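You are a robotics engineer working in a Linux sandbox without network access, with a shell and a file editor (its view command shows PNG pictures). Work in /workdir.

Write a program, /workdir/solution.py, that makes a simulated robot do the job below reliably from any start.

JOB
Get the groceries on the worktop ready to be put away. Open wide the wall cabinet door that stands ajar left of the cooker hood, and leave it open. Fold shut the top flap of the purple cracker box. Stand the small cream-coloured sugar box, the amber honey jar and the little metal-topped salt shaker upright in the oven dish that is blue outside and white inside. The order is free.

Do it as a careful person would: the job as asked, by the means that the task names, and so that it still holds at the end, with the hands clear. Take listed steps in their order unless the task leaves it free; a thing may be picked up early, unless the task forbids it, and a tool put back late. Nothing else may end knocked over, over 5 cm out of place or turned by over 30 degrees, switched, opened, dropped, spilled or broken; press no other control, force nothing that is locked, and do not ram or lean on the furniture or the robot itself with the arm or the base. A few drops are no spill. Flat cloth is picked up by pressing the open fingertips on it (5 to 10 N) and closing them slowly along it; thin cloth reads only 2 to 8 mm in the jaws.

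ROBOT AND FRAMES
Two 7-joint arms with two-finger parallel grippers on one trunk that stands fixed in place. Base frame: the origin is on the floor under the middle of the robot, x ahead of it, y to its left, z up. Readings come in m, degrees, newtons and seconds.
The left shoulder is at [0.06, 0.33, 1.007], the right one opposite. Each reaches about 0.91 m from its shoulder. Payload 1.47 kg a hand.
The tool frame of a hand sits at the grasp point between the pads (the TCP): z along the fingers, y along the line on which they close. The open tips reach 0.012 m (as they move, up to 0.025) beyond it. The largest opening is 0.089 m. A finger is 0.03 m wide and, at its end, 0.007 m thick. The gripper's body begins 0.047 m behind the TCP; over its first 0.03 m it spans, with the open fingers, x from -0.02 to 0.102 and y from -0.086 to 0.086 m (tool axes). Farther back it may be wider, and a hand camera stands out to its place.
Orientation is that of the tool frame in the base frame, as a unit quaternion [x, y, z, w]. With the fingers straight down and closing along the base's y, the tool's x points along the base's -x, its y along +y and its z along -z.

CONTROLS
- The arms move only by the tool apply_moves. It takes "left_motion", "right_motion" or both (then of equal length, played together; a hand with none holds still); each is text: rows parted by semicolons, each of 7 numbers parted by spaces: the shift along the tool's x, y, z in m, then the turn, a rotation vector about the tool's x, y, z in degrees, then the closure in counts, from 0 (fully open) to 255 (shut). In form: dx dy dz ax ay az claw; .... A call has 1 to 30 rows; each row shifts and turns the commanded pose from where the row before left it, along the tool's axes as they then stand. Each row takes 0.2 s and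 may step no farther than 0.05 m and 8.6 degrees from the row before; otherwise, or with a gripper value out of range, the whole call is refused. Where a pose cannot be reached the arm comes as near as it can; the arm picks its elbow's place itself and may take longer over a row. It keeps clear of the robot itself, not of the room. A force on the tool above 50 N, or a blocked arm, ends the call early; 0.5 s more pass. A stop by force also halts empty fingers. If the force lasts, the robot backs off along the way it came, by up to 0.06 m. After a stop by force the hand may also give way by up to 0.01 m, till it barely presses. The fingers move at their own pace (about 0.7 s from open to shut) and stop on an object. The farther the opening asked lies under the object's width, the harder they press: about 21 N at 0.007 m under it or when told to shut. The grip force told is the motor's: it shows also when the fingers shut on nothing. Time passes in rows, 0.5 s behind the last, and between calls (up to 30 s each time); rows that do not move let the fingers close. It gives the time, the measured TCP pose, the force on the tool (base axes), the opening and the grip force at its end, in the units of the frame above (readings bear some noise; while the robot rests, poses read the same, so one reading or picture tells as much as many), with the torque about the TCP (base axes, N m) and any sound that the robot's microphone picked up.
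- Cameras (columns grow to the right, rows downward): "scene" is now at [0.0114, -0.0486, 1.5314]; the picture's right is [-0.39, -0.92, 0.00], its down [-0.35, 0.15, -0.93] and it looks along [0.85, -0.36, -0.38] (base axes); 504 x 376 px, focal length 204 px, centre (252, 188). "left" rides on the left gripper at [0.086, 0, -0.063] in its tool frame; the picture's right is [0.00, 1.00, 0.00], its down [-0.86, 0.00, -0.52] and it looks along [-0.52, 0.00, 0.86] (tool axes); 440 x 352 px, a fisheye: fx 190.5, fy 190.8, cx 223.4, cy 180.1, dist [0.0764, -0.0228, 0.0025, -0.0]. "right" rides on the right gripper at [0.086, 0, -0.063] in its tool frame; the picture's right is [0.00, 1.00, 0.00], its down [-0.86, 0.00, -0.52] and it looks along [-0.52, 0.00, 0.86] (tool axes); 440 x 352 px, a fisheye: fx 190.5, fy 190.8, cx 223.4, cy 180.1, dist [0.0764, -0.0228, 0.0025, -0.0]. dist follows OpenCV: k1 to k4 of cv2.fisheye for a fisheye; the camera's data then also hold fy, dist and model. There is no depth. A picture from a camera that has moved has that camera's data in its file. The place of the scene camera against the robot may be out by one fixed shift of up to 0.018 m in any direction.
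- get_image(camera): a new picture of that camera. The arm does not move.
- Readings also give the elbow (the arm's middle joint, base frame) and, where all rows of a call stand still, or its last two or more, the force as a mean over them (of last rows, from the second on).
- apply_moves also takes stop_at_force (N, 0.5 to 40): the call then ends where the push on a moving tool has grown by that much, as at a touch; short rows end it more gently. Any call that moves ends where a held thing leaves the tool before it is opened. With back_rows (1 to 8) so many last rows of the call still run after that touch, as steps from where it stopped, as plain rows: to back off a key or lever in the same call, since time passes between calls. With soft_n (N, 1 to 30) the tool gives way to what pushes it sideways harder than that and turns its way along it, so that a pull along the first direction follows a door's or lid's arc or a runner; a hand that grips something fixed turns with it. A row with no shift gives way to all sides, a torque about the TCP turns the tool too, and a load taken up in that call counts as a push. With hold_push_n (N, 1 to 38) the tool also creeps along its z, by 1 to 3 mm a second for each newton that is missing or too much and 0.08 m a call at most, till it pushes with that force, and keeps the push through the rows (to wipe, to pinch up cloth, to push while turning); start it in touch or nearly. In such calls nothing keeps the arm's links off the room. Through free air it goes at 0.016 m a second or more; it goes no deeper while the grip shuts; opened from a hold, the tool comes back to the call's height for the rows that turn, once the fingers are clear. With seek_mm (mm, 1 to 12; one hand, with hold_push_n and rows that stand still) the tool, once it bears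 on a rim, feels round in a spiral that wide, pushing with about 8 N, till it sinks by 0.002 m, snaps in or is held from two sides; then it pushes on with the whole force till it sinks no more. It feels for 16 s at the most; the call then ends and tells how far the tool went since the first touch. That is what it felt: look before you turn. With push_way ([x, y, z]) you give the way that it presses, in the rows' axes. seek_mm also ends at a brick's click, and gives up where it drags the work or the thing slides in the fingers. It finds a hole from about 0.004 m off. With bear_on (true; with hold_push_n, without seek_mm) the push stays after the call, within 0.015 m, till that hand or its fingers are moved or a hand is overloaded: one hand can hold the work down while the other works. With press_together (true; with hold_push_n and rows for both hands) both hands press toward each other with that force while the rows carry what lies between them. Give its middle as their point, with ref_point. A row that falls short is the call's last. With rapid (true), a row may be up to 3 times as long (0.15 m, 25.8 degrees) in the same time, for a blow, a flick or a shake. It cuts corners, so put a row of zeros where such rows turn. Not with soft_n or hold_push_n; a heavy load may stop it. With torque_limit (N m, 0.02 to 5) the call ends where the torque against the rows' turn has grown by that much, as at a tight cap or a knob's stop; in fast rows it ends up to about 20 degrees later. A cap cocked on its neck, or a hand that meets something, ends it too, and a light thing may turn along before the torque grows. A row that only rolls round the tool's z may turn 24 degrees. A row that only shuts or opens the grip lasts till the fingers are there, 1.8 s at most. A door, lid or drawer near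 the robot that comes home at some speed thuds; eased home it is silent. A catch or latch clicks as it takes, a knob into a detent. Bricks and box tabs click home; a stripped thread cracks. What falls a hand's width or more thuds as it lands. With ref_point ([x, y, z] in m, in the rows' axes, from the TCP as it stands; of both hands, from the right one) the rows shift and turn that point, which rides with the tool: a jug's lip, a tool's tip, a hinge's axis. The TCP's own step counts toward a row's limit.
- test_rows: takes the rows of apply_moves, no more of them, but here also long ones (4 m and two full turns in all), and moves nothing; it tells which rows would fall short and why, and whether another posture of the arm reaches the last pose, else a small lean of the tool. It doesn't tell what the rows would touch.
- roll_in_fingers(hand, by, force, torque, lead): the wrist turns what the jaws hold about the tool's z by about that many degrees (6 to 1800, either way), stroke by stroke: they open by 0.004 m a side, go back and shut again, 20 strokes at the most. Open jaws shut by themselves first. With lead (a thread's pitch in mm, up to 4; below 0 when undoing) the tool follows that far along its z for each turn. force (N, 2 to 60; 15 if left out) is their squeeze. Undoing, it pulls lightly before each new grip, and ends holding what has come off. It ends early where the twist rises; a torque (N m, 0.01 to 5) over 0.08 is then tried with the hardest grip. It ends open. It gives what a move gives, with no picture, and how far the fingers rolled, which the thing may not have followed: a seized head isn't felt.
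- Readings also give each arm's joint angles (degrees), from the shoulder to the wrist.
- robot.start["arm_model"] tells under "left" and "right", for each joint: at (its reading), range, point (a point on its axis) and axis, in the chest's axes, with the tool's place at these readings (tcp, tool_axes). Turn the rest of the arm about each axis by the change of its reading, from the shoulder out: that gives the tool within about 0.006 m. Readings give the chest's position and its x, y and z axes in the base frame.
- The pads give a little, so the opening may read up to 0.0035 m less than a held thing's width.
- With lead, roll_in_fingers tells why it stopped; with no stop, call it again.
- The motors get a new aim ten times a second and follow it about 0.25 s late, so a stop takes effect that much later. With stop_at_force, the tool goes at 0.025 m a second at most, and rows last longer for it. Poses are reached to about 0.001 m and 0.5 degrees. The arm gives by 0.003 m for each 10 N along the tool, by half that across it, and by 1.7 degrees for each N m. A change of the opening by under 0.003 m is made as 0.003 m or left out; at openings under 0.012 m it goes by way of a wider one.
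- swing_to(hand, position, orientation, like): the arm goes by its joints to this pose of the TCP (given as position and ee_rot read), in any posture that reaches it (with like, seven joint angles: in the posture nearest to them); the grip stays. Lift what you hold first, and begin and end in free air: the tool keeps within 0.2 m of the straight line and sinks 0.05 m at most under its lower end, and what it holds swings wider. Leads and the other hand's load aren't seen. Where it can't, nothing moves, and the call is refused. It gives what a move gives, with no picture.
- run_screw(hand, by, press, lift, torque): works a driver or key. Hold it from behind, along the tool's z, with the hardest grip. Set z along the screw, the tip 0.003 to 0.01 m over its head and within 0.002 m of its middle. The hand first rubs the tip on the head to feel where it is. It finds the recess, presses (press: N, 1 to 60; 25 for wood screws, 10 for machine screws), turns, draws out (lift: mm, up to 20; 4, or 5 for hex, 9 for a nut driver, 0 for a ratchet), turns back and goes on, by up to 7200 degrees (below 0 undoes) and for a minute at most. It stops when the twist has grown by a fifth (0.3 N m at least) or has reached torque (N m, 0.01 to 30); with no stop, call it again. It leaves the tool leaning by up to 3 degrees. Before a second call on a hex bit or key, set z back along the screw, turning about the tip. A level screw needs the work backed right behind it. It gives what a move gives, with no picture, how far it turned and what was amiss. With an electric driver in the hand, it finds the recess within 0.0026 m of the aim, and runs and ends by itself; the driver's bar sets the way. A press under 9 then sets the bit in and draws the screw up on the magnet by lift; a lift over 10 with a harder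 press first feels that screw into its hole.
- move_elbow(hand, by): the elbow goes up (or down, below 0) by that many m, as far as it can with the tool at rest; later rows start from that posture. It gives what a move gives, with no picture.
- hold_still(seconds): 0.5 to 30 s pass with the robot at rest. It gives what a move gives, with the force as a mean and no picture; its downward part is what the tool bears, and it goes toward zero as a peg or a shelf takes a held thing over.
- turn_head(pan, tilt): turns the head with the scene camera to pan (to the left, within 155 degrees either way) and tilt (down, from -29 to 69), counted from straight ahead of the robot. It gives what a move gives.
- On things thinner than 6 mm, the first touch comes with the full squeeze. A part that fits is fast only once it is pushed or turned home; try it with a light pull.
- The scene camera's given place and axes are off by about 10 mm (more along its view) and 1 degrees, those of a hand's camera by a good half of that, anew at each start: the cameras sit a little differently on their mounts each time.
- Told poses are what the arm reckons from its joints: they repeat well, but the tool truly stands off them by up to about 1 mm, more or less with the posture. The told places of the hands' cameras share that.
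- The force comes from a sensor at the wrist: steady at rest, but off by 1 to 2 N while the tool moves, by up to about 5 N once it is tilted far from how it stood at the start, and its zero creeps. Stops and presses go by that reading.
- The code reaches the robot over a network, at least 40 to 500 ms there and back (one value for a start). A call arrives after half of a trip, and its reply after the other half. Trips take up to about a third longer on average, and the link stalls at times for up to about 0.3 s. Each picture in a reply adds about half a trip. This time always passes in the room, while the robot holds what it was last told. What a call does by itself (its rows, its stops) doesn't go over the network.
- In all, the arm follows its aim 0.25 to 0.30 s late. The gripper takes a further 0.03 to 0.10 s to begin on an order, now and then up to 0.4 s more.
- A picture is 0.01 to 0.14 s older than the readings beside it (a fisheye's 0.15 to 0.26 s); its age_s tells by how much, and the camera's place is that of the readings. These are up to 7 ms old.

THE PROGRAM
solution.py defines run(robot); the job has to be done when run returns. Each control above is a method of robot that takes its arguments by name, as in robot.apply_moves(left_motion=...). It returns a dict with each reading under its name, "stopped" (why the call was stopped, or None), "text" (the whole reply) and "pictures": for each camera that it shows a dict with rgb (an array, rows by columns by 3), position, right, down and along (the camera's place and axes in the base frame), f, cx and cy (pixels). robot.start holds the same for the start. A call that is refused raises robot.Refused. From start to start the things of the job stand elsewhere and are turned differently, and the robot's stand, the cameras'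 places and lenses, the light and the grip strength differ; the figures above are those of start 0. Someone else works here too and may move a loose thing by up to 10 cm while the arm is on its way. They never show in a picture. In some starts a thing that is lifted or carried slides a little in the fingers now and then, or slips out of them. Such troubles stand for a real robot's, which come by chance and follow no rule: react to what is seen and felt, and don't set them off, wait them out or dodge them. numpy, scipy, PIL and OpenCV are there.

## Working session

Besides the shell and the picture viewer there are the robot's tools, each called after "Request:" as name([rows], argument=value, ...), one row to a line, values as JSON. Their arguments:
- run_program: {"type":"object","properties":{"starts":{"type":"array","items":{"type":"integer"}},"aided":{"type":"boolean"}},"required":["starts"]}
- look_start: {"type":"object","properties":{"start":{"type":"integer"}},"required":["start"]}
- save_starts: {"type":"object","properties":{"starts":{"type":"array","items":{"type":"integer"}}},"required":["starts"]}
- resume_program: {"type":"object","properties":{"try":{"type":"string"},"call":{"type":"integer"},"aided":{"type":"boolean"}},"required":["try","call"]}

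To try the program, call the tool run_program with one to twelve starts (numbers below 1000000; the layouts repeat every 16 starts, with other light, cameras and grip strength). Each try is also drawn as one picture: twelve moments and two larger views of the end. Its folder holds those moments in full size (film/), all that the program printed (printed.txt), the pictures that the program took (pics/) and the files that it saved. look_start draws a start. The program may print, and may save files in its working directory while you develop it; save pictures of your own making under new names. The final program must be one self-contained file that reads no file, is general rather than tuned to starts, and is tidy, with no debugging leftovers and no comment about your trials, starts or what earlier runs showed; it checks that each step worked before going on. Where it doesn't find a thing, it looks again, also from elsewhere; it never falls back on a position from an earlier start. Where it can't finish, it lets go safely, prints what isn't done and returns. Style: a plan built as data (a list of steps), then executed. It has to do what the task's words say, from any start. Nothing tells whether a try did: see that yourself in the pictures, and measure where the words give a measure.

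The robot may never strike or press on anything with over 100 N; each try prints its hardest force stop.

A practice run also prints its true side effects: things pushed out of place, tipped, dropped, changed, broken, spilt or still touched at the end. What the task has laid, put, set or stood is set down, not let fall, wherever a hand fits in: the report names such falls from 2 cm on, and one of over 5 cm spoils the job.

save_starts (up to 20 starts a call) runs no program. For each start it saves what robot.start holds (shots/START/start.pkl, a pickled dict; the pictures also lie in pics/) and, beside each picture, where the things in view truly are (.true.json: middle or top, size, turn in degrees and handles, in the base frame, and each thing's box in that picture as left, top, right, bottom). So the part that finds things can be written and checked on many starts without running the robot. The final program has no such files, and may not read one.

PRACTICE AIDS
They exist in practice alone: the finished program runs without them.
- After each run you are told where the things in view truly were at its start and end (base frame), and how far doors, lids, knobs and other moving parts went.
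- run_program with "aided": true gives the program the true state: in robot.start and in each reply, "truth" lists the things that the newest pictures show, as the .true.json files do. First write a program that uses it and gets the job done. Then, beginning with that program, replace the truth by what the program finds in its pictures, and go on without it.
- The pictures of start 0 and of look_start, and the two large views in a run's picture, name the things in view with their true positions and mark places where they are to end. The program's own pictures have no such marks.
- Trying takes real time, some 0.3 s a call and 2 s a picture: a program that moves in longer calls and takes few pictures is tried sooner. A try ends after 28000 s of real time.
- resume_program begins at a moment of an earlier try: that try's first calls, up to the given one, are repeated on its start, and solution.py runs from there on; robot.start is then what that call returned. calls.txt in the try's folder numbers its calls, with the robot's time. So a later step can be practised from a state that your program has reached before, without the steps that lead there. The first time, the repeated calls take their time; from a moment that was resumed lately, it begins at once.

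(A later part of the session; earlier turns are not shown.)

Request:
run_program(starts=[136,137,138,139,140,141,142,143,144,145,146,147], aided=false)

```text
start 136: the program ran to its end; ended at 418 s after 228 calls; force stops 0; side effects: none; picture: runs/024_start136/film.png
truly, at the start (base frame, m): middle wall cabinet right door middle [0.628, -0.539, 1.846], turned to 29.0 degrees (shut 0.0, open 100.0); cracker box flap middle [0.612, 0.24, 1.158], turned to 59.9 degrees (shut 0.0, open 190.0); sugar box middle [0.704, -0.548, 1.0], turned 1.0 degrees; oven dish middle [0.66, 0.0, 0.945], turned 0.0 degrees; honey jar middle [0.589, -0.281, 0.963], turned 160.0 degrees; salt shaker middle [0.868, -0.296, 0.959], turned 76.0 degrees; lid middle [0.589, -0.281, 1.007], turned 160.0 degrees; cracker sleeve middle [0.6, 0.274, 1.019], turned -90.0 degrees; cracker box middle [0.6, 0.24, 1.02], turned -90.0 degrees; cracker sleeve middle [0.6, 0.206, 1.019], turned -70.0 degrees
truly, at the end (base frame, m): middle wall cabinet right door middle [0.528, -0.732, 1.846], turned to 100.0 degrees (shut 0.0, open 100.0); cracker box flap middle [0.595, 0.24, 1.125], turned to -0.0 degrees (shut 0.0, open 190.0); sugar box middle [0.614, -0.044, 1.006], turned -3.0 degrees; oven dish middle [0.66, 0.0, 0.945], turned 0.0 degrees; honey jar middle [0.724, 0.002, 0.969], turned -172.0 degrees; salt shaker middle [0.614, 0.032, 0.965], turned 110.0 degrees; sugar box flap middle [0.614, -0.048, 1.091], turned to -0.0 degrees (shut 0.0, open 190.0); cracker box middle [0.6, 0.24, 1.02], turned -90.0 degrees; lid middle [0.724, 0.002, 1.013], turned -172.0 degrees
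truly, parts that move: middle wall cabinet right door turns from 0 (shut) to 100 (open) degrees: 29 at the start, 29 to 100 on the way, 100 at the end; cracker box flap turns from 0 (shut) to 190 (open) degrees: 59.9 at the start, -0 to 59.9 on the way, -0 at the end; front left burner knob turns from 0 (shut) to 160 (open) degrees: 0 at the start, 0 to 0 on the way, 0 at the end; sugar box flap turns from 0 (shut) to 190 (open) degrees: -0 at the start, -0 to -0 on the way, -0 at the end; back left burner knob turns from 0 (shut) to 160 (open) degrees: 0 at the start, 0 to 0 on the way, 0 at the end; wide top drawer slides from 0 (shut) to 480 (open) mm: 0 at the start, 0 to 0 on the way, 0 at the end; middle wall cabinet left door turns from 0 (shut) to 94 (open) degrees: 0 at the start, 0 to 0 on the way, 0 at the end
Done: fold the cracker box's flap shut
Done: stand the honey jar in the oven dish
Done: stand the salt shaker in the oven dish
Done: stand the sugar box in the oven dish
Done: open the cabinet door wide

start 137: the program ran to its end; ended at 679 s after 342 calls; force stops 0; side effects: none; picture: runs/024_start137/film.png
truly, at the start (base frame, m): middle wall cabinet right door middle [0.578, -0.589, 1.846], turned to 29.0 degrees (shut 0.0, open 100.0); cracker box flap middle [0.562, 0.19, 1.158], turned to 59.9 degrees (shut 0.0, open 190.0); sugar box middle [0.537, -0.611, 1.0], turned 89.0 degrees; oven dish middle [0.733, -0.064, 0.945], turned -14.0 degrees; honey jar middle [0.52, -0.26, 0.963], turned -90.0 degrees; salt shaker middle [0.47, -0.35, 0.959], turned 112.0 degrees; lid middle [0.52, -0.26, 1.007], turned -90.0 degrees; cracker sleeve middle [0.55, 0.224, 1.019], turned -90.0 degrees; cracker box middle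 [0.55, 0.19, 1.02], turned -90.0 degrees; cracker sleeve middle [0.55, 0.156, 1.019], turned -70.0 degrees; sugar box flap middle [0.541, -0.611, 1.085], turned to -0.0 degrees (shut 0.0, open 190.0)
truly, at the end (base frame, m): middle wall cabinet right door middle [0.478, -0.782, 1.846], turned to 100.0 degrees (shut 0.0, open 100.0); cracker box flap middle [0.545, 0.19, 1.125], turned to -0.0 degrees (shut 0.0, open 190.0); sugar box middle [0.68, -0.001, 1.006], turned 178.0 degrees; oven dish middle [0.733, -0.064, 0.945], turned -14.0 degrees; honey jar middle [0.799, -0.077, 0.969], turned -99.0 degrees; salt shaker middle [0.698, -0.084, 0.965], turned 61.0 degrees; sugar box flap middle [0.68, 0.003, 1.091], turned to -0.0 degrees (shut 0.0, open 190.0); cracker box middle [0.55, 0.19, 1.02], turned -90.0 degrees
truly, parts that move: middle wall cabinet right door turns from 0 (shut) to 100 (open) degrees: 29 at the start, 29 to 100 on the way, 100 at the end; cracker box flap turns from 0 (shut) to 190 (open) degrees: 59.9 at the start, -0 to 59.9 on the way, -0 at the end; sugar box flap turns from 0 (shut) to 190 (open) degrees: -0 at the start, -0 to 11.6 on the way, -0 at the end; front left burner knob turns from 0 (shut) to 160 (open) degrees: 0 at the start, 0 to 0 on the way, 0 at the end; toaster browning dial turns from 0 (shut) to 250 (open) degrees: 100 at the start, 100 to 100 on the way, 100 at the end; toaster lever slides from 0 (shut) to 76 (open) mm: -0 at the start, -0 to -0 on the way, -0 at the end; wide top drawer slides from 0 (shut) to 480 (open) mm: 0 at the start, 0 to 0 on the way, 0 at the end; back left burner knob turns from 0 (shut) to 160 (open) degrees: 0 at the start, 0 to 0 on the way, 0 at the end
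Setback in trying to stand the salt shaker in the oven dish: the right arm was stopped: stopped in row 13 (right hand): the held thing left the tool; the commanded pose is now the measured one.
Setback in trying to stand the salt shaker in the oven dish: there is no way to bring the salt shaker into the dish.
Setback in trying to stand the honey jar in the oven dish: the right arm was stopped: stopped in row 11 (right hand): the held thing left the tool; the commanded pose is now the measured one.
Done: fold the cracker box's flap shut
Done: stand the salt shaker in the oven dish
Done: stand the honey jar in the oven dish
Done: stand the sugar box in the oven dish
Done: open the cabinet door wide

start 138: the program ran to its end; ended at 410 s after 193 calls; force stops 0; side effects: none; picture: runs/024_start138/film.png
truly, at the start (base frame, m): middle wall cabinet right door middle [0.528, -0.589, 1.846], turned to 29.0 degrees (shut 0.0, open 100.0); cracker box flap middle [0.512, 0.19, 1.158], turned to 59.9 degrees (shut 0.0, open 190.0); sugar box middle [0.403, -0.421, 1.0], turned 5.0 degrees; oven dish middle [0.56, -0.05, 0.945], turned 0.0 degrees; honey jar middle [0.507, -0.231, 0.963], turned -67.0 degrees; salt shaker middle [0.757, -0.209, 0.959], turned 161.0 degrees; sugar box flap middle [0.403, -0.425, 1.085], turned to -0.0 degrees (shut 0.0, open 190.0); cracker sleeve middle [0.5, 0.224, 1.019], turned -90.0 degrees; lid middle [0.507, -0.231, 1.007], turned -67.0 degrees; cracker box middle [0.5, 0.19, 1.02], turned -90.0 degrees; cracker sleeve middle [0.5, 0.156, 1.019], turned -70.0 degrees
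truly, at the end (base frame, m): middle wall cabinet right door middle [0.428, -0.782, 1.846], turned to 100.0 degrees (shut 0.0, open 100.0); cracker box flap middle [0.495, 0.19, 1.125], turned to -0.0 degrees (shut 0.0, open 190.0); sugar box middle [0.513, -0.093, 1.006], turned -3.0 degrees; oven dish middle [0.56, -0.05, 0.945], turned 0.0 degrees; honey jar middle [0.624, -0.049, 0.969], turned -115.0 degrees; salt shaker middle [0.531, -0.018, 0.965], turned -136.0 degrees; sugar box flap middle [0.513, -0.097, 1.091], turned to -0.0 degrees (shut 0.0, open 190.0); lid middle [0.624, -0.049, 1.013], turned -115.0 degrees; cracker box middle [0.5, 0.19, 1.02], turned -90.0 degrees
truly, parts that move: middle wall cabinet right door turns from 0 (shut) to 100 (open) degrees: 29 at the start, 29 to 100 on the way, 100 at the end; cracker box flap turns from 0 (shut) to 190 (open) degrees: 59.9 at the start, -0 to 59.9 on the way, -0 at the end; sugar box flap turns from 0 (shut) to 190 (open) degrees: -0 at the start, -0 to 0.1 on the way, -0 at the end; front left burner knob turns from 0 (shut) to 160 (open) degrees: 0 at the start, 0 to 0 on the way, 0 at the end; toaster browning dial turns from 0 (shut) to 250 (open) degrees: 100 at the start, 100 to 100 on the way, 100 at the end; toaster lever slides from 0 (shut) to 76 (open) mm: -0 at the start, -0 to -0 on the way, -0 at the end; wide top drawer slides from 0 (shut) to 480 (open) mm: 0 at the start, 0 to 0 on the way, 0 at the end; middle wall cabinet left door turns from 0 (shut) to 94 (open) degrees: 0 at the start, 0 to 0 on the way, 0 at the end
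Done: fold the cracker box's flap shut
Done: stand the honey jar in the oven dish
Done: stand the salt shaker in the oven dish
Done: stand the sugar box in the oven dish
Done: open the cabinet door wide

start 139: the program ran to its end; ended at 424 s after 218 calls; force stops 0; side effects: none; picture: runs/024_start139/film.png
truly, at the start (base frame, m): middle wall cabinet right door middle [0.578, -0.489, 1.846], turned to 29.0 degrees (shut 0.0, open 100.0); cracker box flap middle [0.562, 0.29, 1.158], turned to 59.9 degrees (shut 0.0, open 190.0); sugar box middle [0.688, -0.438, 1.0], turned 124.0 degrees; oven dish middle [0.805, 0.069, 0.945], turned -149.0 degrees; honey jar middle [0.463, -0.223, 0.963], turned 51.0 degrees; salt shaker middle [0.766, -0.341, 0.959], turned 64.0 degrees; lid middle [0.463, -0.223, 1.007], turned 51.0 degrees; cracker sleeve middle [0.55, 0.324, 1.019], turned -90.0 degrees; cracker box middle [0.55, 0.29, 1.02], turned -90.0 degrees; cracker sleeve middle [0.55, 0.256, 1.019], turned -70.0 degrees; sugar box flap middle [0.691, -0.436, 1.085], turned to -0.0 degrees (shut 0.0, open 190.0)
truly, at the end (base frame, m): middle wall cabinet right door middle [0.478, -0.682, 1.846], turned to 100.0 degrees (shut 0.0, open 100.0); cracker box flap middle [0.545, 0.29, 1.125], turned to -0.0 degrees (shut 0.0, open 190.0); sugar box middle [0.729, 0.077, 1.006], turned -148.0 degrees; oven dish middle [0.805, 0.069, 0.945], turned -149.0 degrees; honey jar middle [0.827, 0.067, 0.969], turned 77.0 degrees; salt shaker middle [0.747, 0.018, 0.965], turned 151.0 degrees; cracker box middle [0.55, 0.29, 1.02], turned -90.0 degrees; sugar box flap middle [0.726, 0.08, 1.091], turned to -0.0 degrees (shut 0.0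, open 190.0)
truly, parts that move: middle wall cabinet right door turns from 0 (shut) to 100 (open) degrees: 29 at the start, 29 to 100 on the way, 100 at the end; cracker box flap turns from 0 (shut) to 190 (open) degrees: 59.9 at the start, -0 to 59.9 on the way, -0 at the end; sugar box flap turns from 0 (shut) to 190 (open) degrees: -0 at the start, -0 to -0 on the way, -0 at the end; front left burner knob turns from 0 (shut) to 160 (open) degrees: 0 at the start, 0 to 0 on the way, 0 at the end; back left burner knob turns from 0 (shut) to 160 (open) degrees: 0 at the start, 0 to 0 on the way, 0 at the end; wide top drawer slides from 0 (shut) to 480 (open) mm: 0 at the start, 0 to 0 on the way, 0 at the end; middle wall cabinet left door turns from 0 (shut) to 94 (open) degrees: 0 at the start, 0 to 0 on the way, 0 at the end
Done: fold the cracker box's flap shut
Done: stand the honey jar in the oven dish
Done: stand the salt shaker in the oven dish
Done: stand the sugar box in the oven dish
Done: open the cabinet door wide

start 140: the program ran to its end; ended at 426 s after 244 calls; force stops 0; side effects: none; picture: runs/024_start140/film.png
truly, at the start (base frame, m): middle wall cabinet right door middle [0.628, -0.639, 1.846], turned to 29.0 degrees (shut 0.0, open 100.0); cracker box flap middle [0.612, 0.14, 1.158], turned to 59.9 degrees (shut 0.0, open 190.0); sugar box middle [0.648, -0.689, 1.0], turned -48.0 degrees; oven dish middle [0.754, -0.096, 0.945], turned -178.0 degrees; honey jar middle [0.546, -0.34, 0.963], turned -153.0 degrees; salt shaker middle [0.66, -0.433, 0.959], turned 141.0 degrees; lid middle [0.546, -0.34, 1.007], turned -153.0 degrees; cracker sleeve middle [0.6, 0.174, 1.019], turned -90.0 degrees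; cracker box middle [0.6, 0.14, 1.02], turned -90.0 degrees; cracker sleeve middle [0.6, 0.106, 1.019], turned -70.0 degrees
truly, at the end (base frame, m): middle wall cabinet right door middle [0.528, -0.832, 1.846], turned to 100.0 degrees (shut 0.0, open 100.0); cracker box flap middle [0.595, 0.14, 1.125], turned to -0.0 degrees (shut 0.0, open 190.0); sugar box middle [0.709, -0.145, 1.006], turned 1.0 degrees; oven dish middle [0.754, -0.096, 0.945], turned -178.0 degrees; honey jar middle [0.819, -0.093, 0.969], turned -150.0 degrees; salt shaker middle [0.74, -0.051, 0.965], turned -48.0 degrees; sugar box flap middle [0.709, -0.149, 1.091], turned to -0.0 degrees (shut 0.0, open 190.0); cracker box middle [0.6, 0.14, 1.02], turned -90.0 degrees
truly, parts that move: middle wall cabinet right door turns from 0 (shut) to 100 (open) degrees: 29 at the start, 29 to 100 on the way, 100 at the end; cracker box flap turns from 0 (shut) to 190 (open) degrees: 59.9 at the start, -0 to 59.9 on the way, -0 at the end; sugar box flap turns from 0 (shut) to 190 (open) degrees: -0 at the start, -0 to 13.5 on the way, -0 at the end; toaster browning dial turns from 0 (shut) to 250 (open) degrees: 100 at the start, 100 to 100 on the way, 100 at the end; wide top drawer slides from 0 (shut) to 480 (open) mm: 0 at the start, 0 to 0 on the way, 0 at the end; front left burner knob turns from 0 (shut) to 160 (open) degrees: 0 at the start, 0 to 0 on the way, 0 at the end; back left burner knob turns from 0 (shut) to 160 (open) degrees: 0 at the start, 0 to 0 on the way, 0 at the end; middle wall cabinet left door turns from 0 (shut) to 94 (open) degrees: 0 at the start, 0 to 0 on the way, 0 at the end
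Setback in trying to stand the salt shaker in the oven dish: the right arm was stopped: stopped in row 7 (right hand): the held thing left the tool; the commanded pose is now the measured one.
Done: fold the cracker box's flap shut
Done: stand the honey jar in the oven dish
Done: stand the salt shaker in the oven dish
Done: stand the sugar box in the oven dish
Done: open the cabinet door wide

start 141: the program ran to its end; ended at 372 s after 193 calls; force stops 0; side effects: none; picture: runs/024_start141/film.png
truly, at the start (base frame, m): middle wall cabinet right door middle [0.628, -0.539, 1.846], turned to 29.0 degrees (shut 0.0, open 100.0); cracker box flap middle [0.612, 0.24, 1.158], turned to 59.9 degrees (shut 0.0, open 190.0); sugar box middle [0.708, -0.216, 1.0], turned -167.0 degrees; oven dish middle [0.673, -0.042, 0.945], turned -177.0 degrees; honey jar middle [0.574, -0.226, 0.963], turned -166.0 degrees; salt shaker middle [0.664, -0.374, 0.959], turned -108.0 degrees; lid middle [0.574, -0.226, 1.007], turned -166.0 degrees; cracker sleeve middle [0.6, 0.274, 1.019], turned -90.0 degrees; cracker box middle [0.6, 0.24, 1.02], turned -90.0 degrees; cracker sleeve middle [0.6, 0.206, 1.019], turned -70.0 degrees; sugar box flap middle [0.707, -0.212, 1.085], turned to -0.0 degrees (shut 0.0, open 190.0)
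truly, at the end (base frame, m): middle wall cabinet right door middle [0.528, -0.732, 1.846], turned to 100.0 degrees (shut 0.0, open 100.0); cracker box flap middle [0.595, 0.24, 1.125], turned to -0.0 degrees (shut 0.0, open 190.0); sugar box middle [0.726, -0.081, 1.006], turned -174.0 degrees; oven dish middle [0.673, -0.042, 0.945], turned -177.0 degrees; honey jar middle [0.613, -0.044, 0.969], turned 146.0 degrees; salt shaker middle [0.724, -0.005, 0.965], turned -82.0 degrees; lid middle [0.613, -0.044, 1.013], turned 146.0 degrees; sugar box flap middle [0.726, -0.077, 1.091], turned to -0.0 degrees (shut 0.0, open 190.0); cracker box middle [0.6, 0.24, 1.02], turned -90.0 degrees
truly, parts that move: middle wall cabinet right door turns from 0 (shut) to 100 (open) degrees: 29 at the start, 29 to 100 on the way, 100 at the end; cracker box flap turns from 0 (shut) to 190 (open) degrees: 59.9 at the start, -0 to 59.9 on the way, -0 at the end; sugar box flap turns from 0 (shut) to 190 (open) degrees: -0 at the start, -0 to -0 on the way, -0 at the end; front left burner knob turns from 0 (shut) to 160 (open) degrees: 0 at the start, 0 to 0 on the way, 0 at the end; back left burner knob turns from 0 (shut) to 160 (open) degrees: 0 at the start, 0 to 0 on the way, 0 at the end; wide top drawer slides from 0 (shut) to 480 (open) mm: 0 at the start, 0 to 0 on the way, 0 at the end; middle wall cabinet left door turns from 0 (shut) to 94 (open) degrees: 0 at the start, 0 to 0 on the way, 0 at the end
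Done: fold the cracker box's flap shut
Done: stand the salt shaker in the oven dish
Done: stand the honey jar in the oven dish
Done: stand the sugar box in the oven dish
Done: open the cabinet door wide

start 142: the program ran to its end; ended at 403 s after 192 calls; force stops 0; side effects: none; picture: runs/024_start142/film.png
truly, at the start (base frame, m): middle wall cabinet right door middle [0.478, -0.689, 1.846], turned to 29.0 degrees (shut 0.0, open 100.0); cracker box flap middle [0.462, 0.09, 1.158], turned to 59.9 degrees (shut 0.0, open 190.0); sugar box middle [0.343, -0.539, 1.0], turned 158.0 degrees; oven dish middle [0.665, -0.145, 0.945], turned 169.0 degrees; honey jar middle [0.375, -0.37, 0.963], turned -57.0 degrees; salt shaker middle [0.794, -0.329, 0.959], turned -46.0 degrees; lid middle [0.375, -0.37, 1.007], turned -57.0 degrees; sugar box flap middle [0.344, -0.535, 1.085], turned to -0.0 degrees (shut 0.0, open 190.0); cracker sleeve middle [0.45, 0.124, 1.019], turned -90.0 degrees; cracker box middle [0.45, 0.09, 1.02], turned -90.0 degrees; cracker sleeve middle [0.45, 0.056, 1.019], turned -70.0 degrees
truly, at the end (base frame, m): middle wall cabinet right door middle [0.378, -0.882, 1.846], turned to 100.0 degrees (shut 0.0, open 100.0); cracker box flap middle [0.445, 0.09, 1.125], turned to -0.0 degrees (shut 0.0, open 190.0); sugar box middle [0.609, -0.178, 1.006], turned 166.0 degrees; oven dish middle [0.665, -0.145, 0.945], turned 169.0 degrees; honey jar middle [0.732, -0.156, 0.969], turned -29.0 degrees; salt shaker middle [0.642, -0.107, 0.965], turned 35.0 degrees; sugar box flap middle [0.61, -0.174, 1.091], turned to -0.0 degrees (shut 0.0, open 190.0); cracker box middle [0.45, 0.09, 1.02], turned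 -90.0 degrees
truly, parts that move: middle wall cabinet right door turns from 0 (shut) to 100 (open) degrees: 29 at the start, 29 to 100 on the way, 100 at the end; cracker box flap turns from 0 (shut) to 190 (open) degrees: 59.9 at the start, -0 to 59.9 on the way, -0 at the end; sugar box flap turns from 0 (shut) to 190 (open) degrees: -0 at the start, -0 to -0 on the way, -0 at the end; toaster browning dial turns from 0 (shut) to 250 (open) degrees: 100 at the start, 100 to 100 on the way, 100 at the end; toaster lever slides from 0 (shut) to 76 (open) mm: -0 at the start, -0 to -0 on the way, -0 at the end; wide top drawer slides from 0 (shut) to 480 (open) mm: 0 at the start, 0 to 0 on the way, 0 at the end; front left burner knob turns from 0 (shut) to 160 (open) degrees: 0 at the start, 0 to 0 on the way, 0 at the end; middle wall cabinet left door turns from 0 (shut) to 94 (open) degrees: 0 at the start, 0 to 0 on the way, 0 at the end
Done: fold the cracker box's flap shut
Done: stand the honey jar in the oven dish
Done: stand the salt shaker in the oven dish
Done: stand the sugar box in the oven dish
Done: open the cabinet door wide

start 143: the program ran to its end; ended at 449 s after 218 calls; force stops 0; side effects: none; picture: runs/024_start143/film.png
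truly, at the start (base frame, m): middle wall cabinet right door middle [0.578, -0.589, 1.846], turned to 29.0 degrees (shut 0.0, open 100.0); cracker box flap middle [0.562, 0.19, 1.158], turned to 59.9 degrees (shut 0.0, open 190.0); sugar box middle [0.704, -0.321, 1.0], turned 173.0 degrees; oven dish middle [0.668, -0.065, 0.945], turned -172.0 degrees; honey jar middle [0.543, -0.271, 0.963], turned -150.0 degrees; salt shaker middle [0.715, -0.49, 0.959], turned 125.0 degrees; lid middle [0.543, -0.271, 1.007], turned -150.0 degrees; cracker sleeve middle [0.55, 0.224, 1.019], turned -90.0 degrees; cracker box middle [0.55, 0.19, 1.02], turned -90.0 degrees; cracker sleeve middle [0.55, 0.156, 1.019], turned -70.0 degrees; sugar box flap middle [0.704, -0.317, 1.085], turned to -0.0 degrees (shut 0.0, open 190.0)
truly, at the end (base frame, m): middle wall cabinet right door middle [0.478, -0.782, 1.846], turned to 100.0 degrees (shut 0.0, open 100.0); cracker box flap middle [0.545, 0.19, 1.125], turned to -0.0 degrees (shut 0.0, open 190.0); sugar box middle [0.628, -0.115, 1.006], turned -174.0 degrees; oven dish middle [0.668, -0.065, 0.945], turned -172.0 degrees; honey jar middle [0.734, -0.055, 0.969], turned 172.0 degrees; salt shaker middle [0.618, -0.041, 0.965], turned 167.0 degrees; sugar box flap middle [0.628, -0.111, 1.091], turned to -0.0 degrees (shut 0.0, open 190.0); cracker box middle [0.55, 0.19, 1.02], turned -90.0 degrees
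truly, parts that move: middle wall cabinet right door turns from 0 (shut) to 100 (open) degrees: 29 at the start, 29 to 100 on the way, 100 at the end; cracker box flap turns from 0 (shut) to 190 (open) degrees: 59.9 at the start, -0 to 59.9 on the way, -0 at the end; sugar box flap turns from 0 (shut) to 190 (open) degrees: -0 at the start, -0 to 0.2 on the way, -0 at the end; front left burner knob turns from 0 (shut) to 160 (open) degrees: 0 at the start, 0 to 0 on the way, 0 at the end; toaster browning dial turns from 0 (shut) to 250 (open) degrees: 100 at the start, 100 to 100 on the way, 100 at the end; toaster lever slides from 0 (shut) to 76 (open) mm: -0 at the start, -0 to -0 on the way, -0 at the end; wide top drawer slides from 0 (shut) to 480 (open) mm: 0 at the start, 0 to 0 on the way, 0 at the end; middle wall cabinet left door turns from 0 (shut) to 94 (open) degrees: 0 at the start, 0 to 0 on the way, 0 at the end
Done: fold the cracker box's flap shut
Done: stand the honey jar in the oven dish
Done: stand the salt shaker in the oven dish
Done: stand the sugar box in the oven dish
Done: open the cabinet door wide

start 144: the program ran to its end; ended at 382 s after 188 calls; force stops 0; side effects: none; picture: runs/024_start144/film.png
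truly, at the start (base frame, m): middle wall cabinet right door middle [0.578, -0.589, 1.846], turned to 29.0 degrees (shut 0.0, open 100.0); cracker box flap middle [0.562, 0.19, 1.158], turned to 59.9 degrees (shut 0.0, open 190.0); sugar box middle [0.544, -0.578, 1.0], turned 44.0 degrees; oven dish middle [0.699, -0.085, 0.945], turned -6.0 degrees; honey jar middle [0.482, -0.318, 0.963], turned -100.0 degrees; salt shaker middle [0.799, -0.45, 0.959], turned 148.0 degrees; lid middle [0.482, -0.318, 1.007], turned -100.0 degrees; cracker sleeve middle [0.55, 0.224, 1.019], turned -90.0 degrees; cracker box middle [0.55, 0.19, 1.02], turned -90.0 degrees; cracker sleeve middle [0.55, 0.156, 1.019], turned -70.0 degrees; sugar box flap middle [0.547, -0.581, 1.085], turned to -0.0 degrees (shut 0.0, open 190.0)
truly, at the end (base frame, m): middle wall cabinet right door middle [0.478, -0.782, 1.846], turned to 100.0 degrees (shut 0.0, open 100.0); cracker box flap middle [0.545, 0.19, 1.125], turned to -0.0 degrees (shut 0.0, open 190.0); sugar box middle [0.649, -0.124, 1.006], turned -11.0 degrees; oven dish middle [0.699, -0.085, 0.945], turned -6.0 degrees; honey jar middle [0.771, -0.087, 0.969], turned -83.0 degrees; salt shaker middle [0.671, -0.05, 0.965], turned -157.0 degrees; sugar box flap middle [0.648, -0.128, 1.091], turned to -0.0 degrees (shut 0.0, open 190.0); cracker box middle [0.55, 0.19, 1.02], turned -90.0 degrees
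truly, parts that move: middle wall cabinet right door turns from 0 (shut) to 100 (open) degrees: 29 at the start, 29 to 100 on the way, 100 at the end; cracker box flap turns from 0 (shut) to 190 (open) degrees: 59.9 at the start, -0 to 59.9 on the way, -0 at the end; sugar box flap turns from 0 (shut) to 190 (open) degrees: -0 at the start, -0 to -0 on the way, -0 at the end; front left burner knob turns from 0 (shut) to 160 (open) degrees: 0 at the start, 0 to 0 on the way, 0 at the end; toaster browning dial turns from 0 (shut) to 250 (open) degrees: 100 at the start, 100 to 100 on the way, 100 at the end; toaster lever slides from 0 (shut) to 76 (open) mm: -0 at the start, -0 to -0 on the way, -0 at the end; wide top drawer slides from 0 (shut) to 480 (open) mm: 0 at the start, 0 to 0 on the way, 0 at the end; back left burner knob turns from 0 (shut) to 160 (open) degrees: 0 at the start, 0 to 0 on the way, 0 at the end
Done: fold the cracker box's flap shut
Done: stand the honey jar in the oven dish
Done: stand the salt shaker in the oven dish
Done: stand the sugar box in the oven dish
Done: open the cabinet door wide

start 145: the program ran to its end; ended at 408 s after 217 calls; force stops 0; side effects: none; picture: runs/024_start145/film.png
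truly, at the start (base frame, m): middle wall cabinet right door middle [0.578, -0.639, 1.846], turned to 29.0 degrees (shut 0.0, open 100.0); cracker box flap middle [0.562, 0.14, 1.158], turned to 59.9 degrees (shut 0.0, open 190.0); sugar box middle [0.503, -0.502, 1.0], turned 23.0 degrees; oven dish middle [0.642, -0.11, 0.945], turned 168.0 degrees; honey jar middle [0.545, -0.332, 0.963], turned -159.0 degrees; salt shaker middle [0.712, -0.455, 0.959], turned -179.0 degrees; sugar box flap middle [0.505, -0.506, 1.085], turned to -0.0 degrees (shut 0.0, open 190.0); lid middle [0.545, -0.332, 1.007], turned -159.0 degrees; cracker sleeve middle [0.55, 0.174, 1.019], turned -90.0 degrees; cracker box middle [0.55, 0.14, 1.02], turned -90.0 degrees; cracker sleeve middle [0.55, 0.106, 1.019], turned -70.0 degrees
truly, at the end (base frame, m): middle wall cabinet right door middle [0.478, -0.832, 1.846], turned to 100.0 degrees (shut 0.0, open 100.0); cracker box flap middle [0.545, 0.14, 1.125], turned to -0.0 degrees (shut 0.0, open 190.0); sugar box middle [0.579, -0.142, 1.006], turned -11.0 degrees; oven dish middle [0.642, -0.11, 0.945], turned 168.0 degrees; honey jar middle [0.711, -0.122, 0.969], turned -126.0 degrees; salt shaker middle [0.607, -0.068, 0.965], turned -108.0 degrees; sugar box flap middle [0.578, -0.146, 1.091], turned to -0.0 degrees (shut 0.0, open 190.0); cracker box middle [0.55, 0.14, 1.02], turned -90.0 degrees; lid middle [0.711, -0.122, 1.013], turned -126.0 degrees
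truly, parts that move: middle wall cabinet right door turns from 0 (shut) to 100 (open) degrees: 29 at the start, 29 to 100 on the way, 100 at the end; cracker box flap turns from 0 (shut) to 190 (open) degrees: 59.9 at the start, -0 to 59.9 on the way, -0 at the end; sugar box flap turns from 0 (shut) to 190 (open) degrees: -0 at the start, -0 to 4.8 on the way, -0 at the end; front left burner knob turns from 0 (shut) to 160 (open) degrees: 0 at the start, 0 to 0 on the way, 0 at the end; toaster browning dial turns from 0 (shut) to 250 (open) degrees: 100 at the start, 100 to 100 on the way, 100 at the end; toaster lever slides from 0 (shut) to 76 (open) mm: -0 at the start, -0 to -0 on the way, -0 at the end; wide top drawer slides from 0 (shut) to 480 (open) mm: 0 at the start, 0 to 0 on the way, 0 at the end; middle wall cabinet left door turns from 0 (shut) to 94 (open) degrees: 0 at the start, 0 to 0 on the way, 0 at the end
Done: fold the cracker box's flap shut
Done: stand the honey jar in the oven dish
Done: stand the salt shaker in the oven dish
Done: stand the sugar box in the oven dish
Done: open the cabinet door wide

start 146: the program ran to its end; ended at 344 s after 188 calls; force stops 0; side effects: none; picture: runs/024_start146/film.png
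truly, at the start (base frame, m): middle wall cabinet right door middle [0.528, -0.539, 1.846], turned to 29.0 degrees (shut 0.0, open 100.0); cracker box flap middle [0.512, 0.24, 1.158], turned to 59.9 degrees (shut 0.0, open 190.0); sugar box middle [0.48, -0.387, 1.0], turned 17.0 degrees; oven dish middle [0.584, 0.02, 0.945], turned 178.0 degrees; honey jar middle [0.43, -0.202, 0.963], turned -148.0 degrees; salt shaker middle [0.834, -0.159, 0.959], turned -134.0 degrees; sugar box flap middle [0.481, -0.391, 1.085], turned to -0.0 degrees (shut 0.0, open 190.0); lid middle [0.43, -0.202, 1.007], turned -148.0 degrees; cracker sleeve middle [0.5, 0.274, 1.019], turned -90.0 degrees; cracker box middle [0.5, 0.24, 1.02], turned -90.0 degrees; cracker sleeve middle [0.5, 0.206, 1.019], turned -70.0 degrees
truly, at the end (base frame, m): middle wall cabinet right door middle [0.428, -0.732, 1.846], turned to 100.0 degrees (shut 0.0, open 100.0); cracker box flap middle [0.495, 0.24, 1.125], turned to -0.0 degrees (shut 0.0, open 190.0); sugar box middle [0.633, -0.026, 1.006], turned -3.0 degrees; oven dish middle [0.584, 0.02, 0.945], turned 178.0 degrees; honey jar middle [0.54, 0.041, 0.969], turned -126.0 degrees; salt shaker middle [0.656, 0.051, 0.965], turned -93.0 degrees; sugar box flap middle [0.633, -0.029, 1.091], turned to -0.0 degrees (shut 0.0, open 190.0); lid middle [0.54, 0.041, 1.013], turned -126.0 degrees; cracker box middle [0.5, 0.24, 1.02], turned -90.0 degrees
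truly, parts that move: middle wall cabinet right door turns from 0 (shut) to 100 (open) degrees: 29 at the start, 29 to 100 on the way, 100 at the end; cracker box flap turns from 0 (shut) to 190 (open) degrees: 59.9 at the start, -0 to 59.9 on the way, -0 at the end; sugar box flap turns from 0 (shut) to 190 (open) degrees: -0 at the start, -0 to -0 on the way, -0 at the end; front left burner knob turns from 0 (shut) to 160 (open) degrees: 0 at the start, 0 to 0 on the way, 0 at the end; back left burner knob turns from 0 (shut) to 160 (open) degrees: 0 at the start, 0 to 0 on the way, 0 at the end; toaster browning dial turns from 0 (shut) to 250 (open) degrees: 100 at the start, 100 to 100 on the way, 100 at the end; wide top drawer slides from 0 (shut) to 480 (open) mm: 0 at the start, 0 to 0 on the way, 0 at the end; middle wall cabinet left door turns from 0 (shut) to 94 (open) degrees: 0 at the start, 0 to 0 on the way, 0 at the end
Done: fold the cracker box's flap shut
Done: stand the salt shaker in the oven dish
Done: stand the honey jar in the oven dish
Done: stand the sugar box in the oven dish
Done: open the cabinet door wide

start 147: the program ran to its end; ended at 341 s after 188 calls; force stops 0; side effects: none; picture: runs/024_start147/film.png
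truly, at the start (base frame, m): middle wall cabinet right door middle [0.528, -0.589, 1.846], turned to 29.0 degrees (shut 0.0, open 100.0); cracker box flap middle [0.512, 0.19, 1.158], turned to 59.9 degrees (shut 0.0, open 190.0); sugar box middle [0.562, -0.462, 1.0], turned -145.0 degrees; oven dish middle [0.607, -0.075, 0.945], turned -9.0 degrees; honey jar middle [0.445, -0.35, 0.963], turned 31.0 degrees; salt shaker middle [0.585, -0.321, 0.959], turned -151.0 degrees; lid middle [0.445, -0.35, 1.007], turned 31.0 degrees; cracker sleeve middle [0.5, 0.224, 1.019], turned -90.0 degrees; sugar box flap middle [0.56, -0.459, 1.085], turned to -0.0 degrees (shut 0.0, open 190.0); cracker box middle [0.5, 0.19, 1.02], turned -90.0 degrees; cracker sleeve middle [0.5, 0.156, 1.019], turned -70.0 degrees
truly, at the end (base frame, m): middle wall cabinet right door middle [0.428, -0.782, 1.846], turned to 100.0 degrees (shut 0.0, open 100.0); cracker box flap middle [0.495, 0.19, 1.125], turned to -0.0 degrees (shut 0.0, open 190.0); sugar box middle [0.554, -0.11, 1.006], turned 174.0 degrees; oven dish middle [0.607, -0.075, 0.945], turned -9.0 degrees; honey jar middle [0.674, -0.081, 0.969], turned 53.0 degrees; salt shaker middle [0.566, -0.034, 0.965], turned -106.0 degrees; sugar box flap middle [0.554, -0.106, 1.091], turned to -0.0 degrees (shut 0.0, open 190.0); cracker box middle [0.5, 0.19, 1.02], turned -90.0 degrees; lid middle [0.674, -0.081, 1.013], turned 53.0 degrees
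truly, parts that move: middle wall cabinet right door turns from 0 (shut) to 100 (open) degrees: 29 at the start, 29 to 100 on the way, 100 at the end; cracker box flap turns from 0 (shut) to 190 (open) degrees: 59.9 at the start, -0 to 59.9 on the way, -0 at the end; sugar box flap turns from 0 (shut) to 190 (open) degrees: -0 at the start, -0 to -0 on the way, -0 at the end; front left burner knob turns from 0 (shut) to 160 (open) degrees: 0 at the start, 0 to 0 on the way, 0 at the end; toaster browning dial turns from 0 (shut) to 250 (open) degrees: 100 at the start, 100 to 100 on the way, 100 at the end; toaster lever slides from 0 (shut) to 76 (open) mm: -0 at the start, -0 to -0 on the way, -0 at the end; wide top drawer slides from 0 (shut) to 480 (open) mm: 0 at the start, 0 to 0 on the way, 0 at the end; middle wall cabinet left door turns from 0 (shut) to 94 (open) degrees: 0 at the start, 0 to 0 on the way, 0 at the end
Done: fold the cracker box's flap shut
Done: stand the honey jar in the oven dish
Done: stand the salt shaker in the oven dish
Done: stand the sugar box in the oven dish
Done: open the cabinet door wide
```

View /workdir/runs/024_start137/film.png

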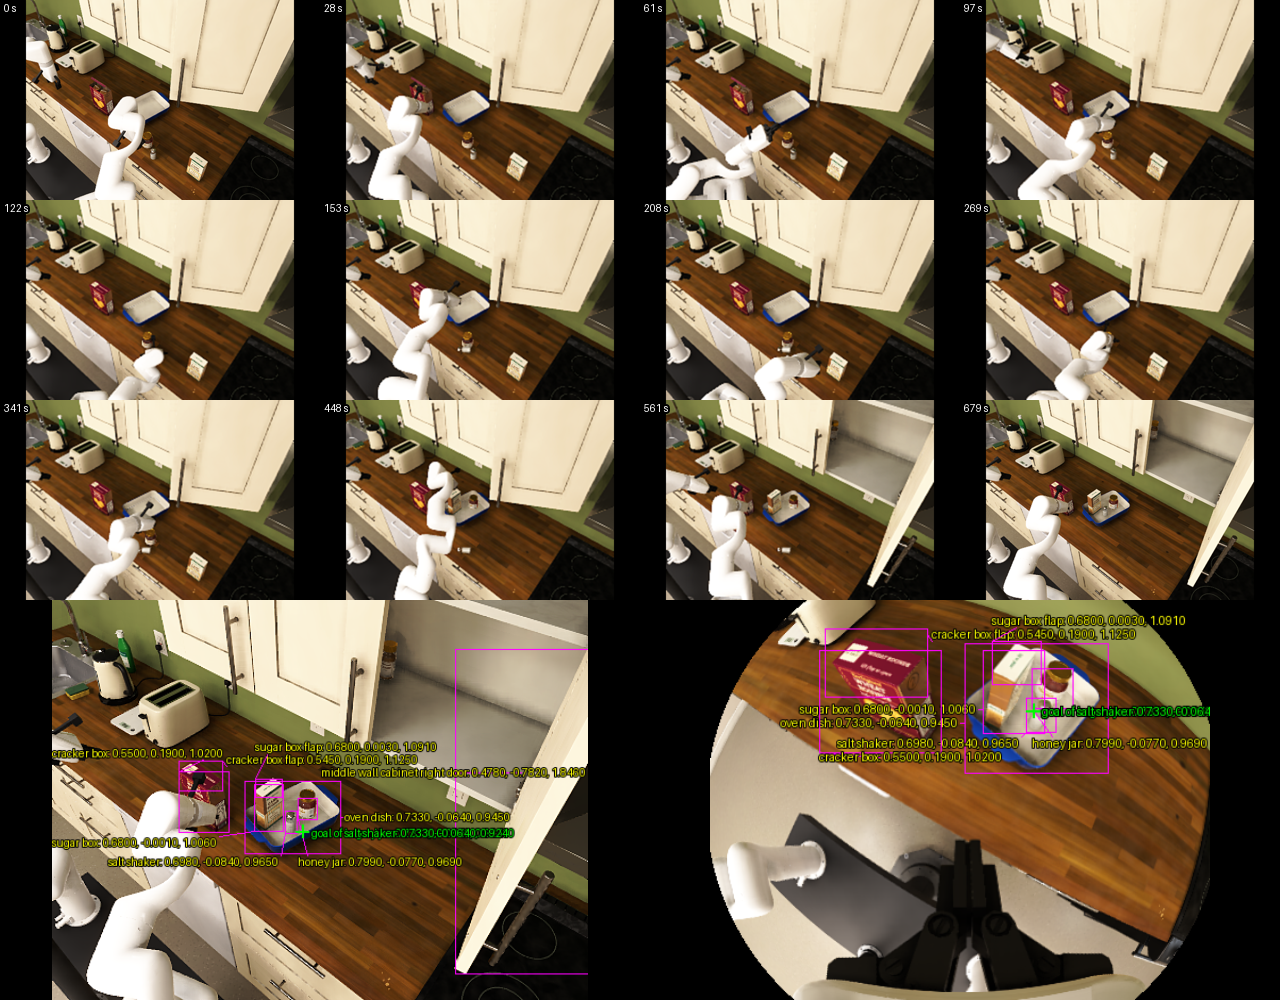

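```bash
cd /workdir; ls runs/024_start137 runs/024_start137/film; cat runs/024_start137/printed.txt; grep -hE "NOT DONE|Error" /tmp/f1.txt /tmp/f2.txt | cut -c1-420; cat /tmp/f1.txt /tmp/f2.txt | wc -l
```

```text
runs/024_start137:
calls.txt
film
film.png
pics
printed.txt
solution.py

runs/024_start137/film:
00_0s.png
01_28s.png
02_61s.png
03_97s.png
04_122s.png
05_153s.png
06_208s.png
07_269s.png
08_341s.png
09_448s.png
10_561s.png
11_679s.png
Setback in trying to stand the salt shaker in the oven dish: the right arm was stopped: stopped in row 13 (right hand): the held thing left the tool; the commanded pose is now the measured one.
Setback in trying to stand the salt shaker in the oven dish: there is no way to bring the salt shaker into the dish.
Setback in trying to stand the honey jar in the oven dish: the right arm was stopped: stopped in row 11 (right hand): the held thing left the tool; the commanded pose is now the measured one.
Done: fold the cracker box's flap shut
Done: stand the salt shaker in the oven dish
Done: stand the honey jar in the oven dish
Done: stand the sugar box in the oven dish
Done: open the cabinet door wide
34  379s/24s hon t35 h17, sal t35 h16, FELL top-6 [ 0.91 -0.14], sug t40 h17 lean 0 | there is no way to bring the salt shaker into the dish. NOT DONE: stand the salt shaker in the oven dish
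50  401s/42s hon t35 h17, sal t35 h16, FELL top-95 [ 0.77 -0.26], sug t40 h17 lean 54 | there is no way to bring the salt shaker into the dish. NOT DONE: stand the salt shaker in the oven dish
31  377s/25s hon t35 h45, FELL top8 [ 0.6  -0.26], sal t35 h-10, sug t40 h-7 lean 0 | there is no way to bring the honey jar into the dish. NOT DONE: stand the honey jar in the oven dish
59  399s/29s hon t55 h36, sal t35 h-71, FELL top-113 [ 0.85 -0.25], sug t50 h-56 lean 0 | there is no way to bring the salt shaker into the dish. NOT DONE: stand the salt shaker in the oven dish
64
```

```bash
cd /workdir; python3 - <<'E'
import glob
from PIL import Image, ImageDraw
ims=[]
for s in range(136,148):
    f=sorted(glob.glob(f'runs/024_start{s}/film/11_*.png'))[0]
    im=Image.open(f).convert('RGB'); w,h=im.size
    im=im.crop((int(w*.15),int(h*.15),w,int(h*.85))).resize((480,296),Image.LANCZOS)
    ImageDraw.Draw(im).text((4,4),str(s),fill=(255,0,0)); ims.append(im)
print(w,h)
M=Image.new('RGB',(480*3,296*4))
for i,im in enumerate(ims): M.paste(im,(480*(i%3),296*(i//3)))
M.save('dev/ends024.png')
E
```

```text
640 400
```

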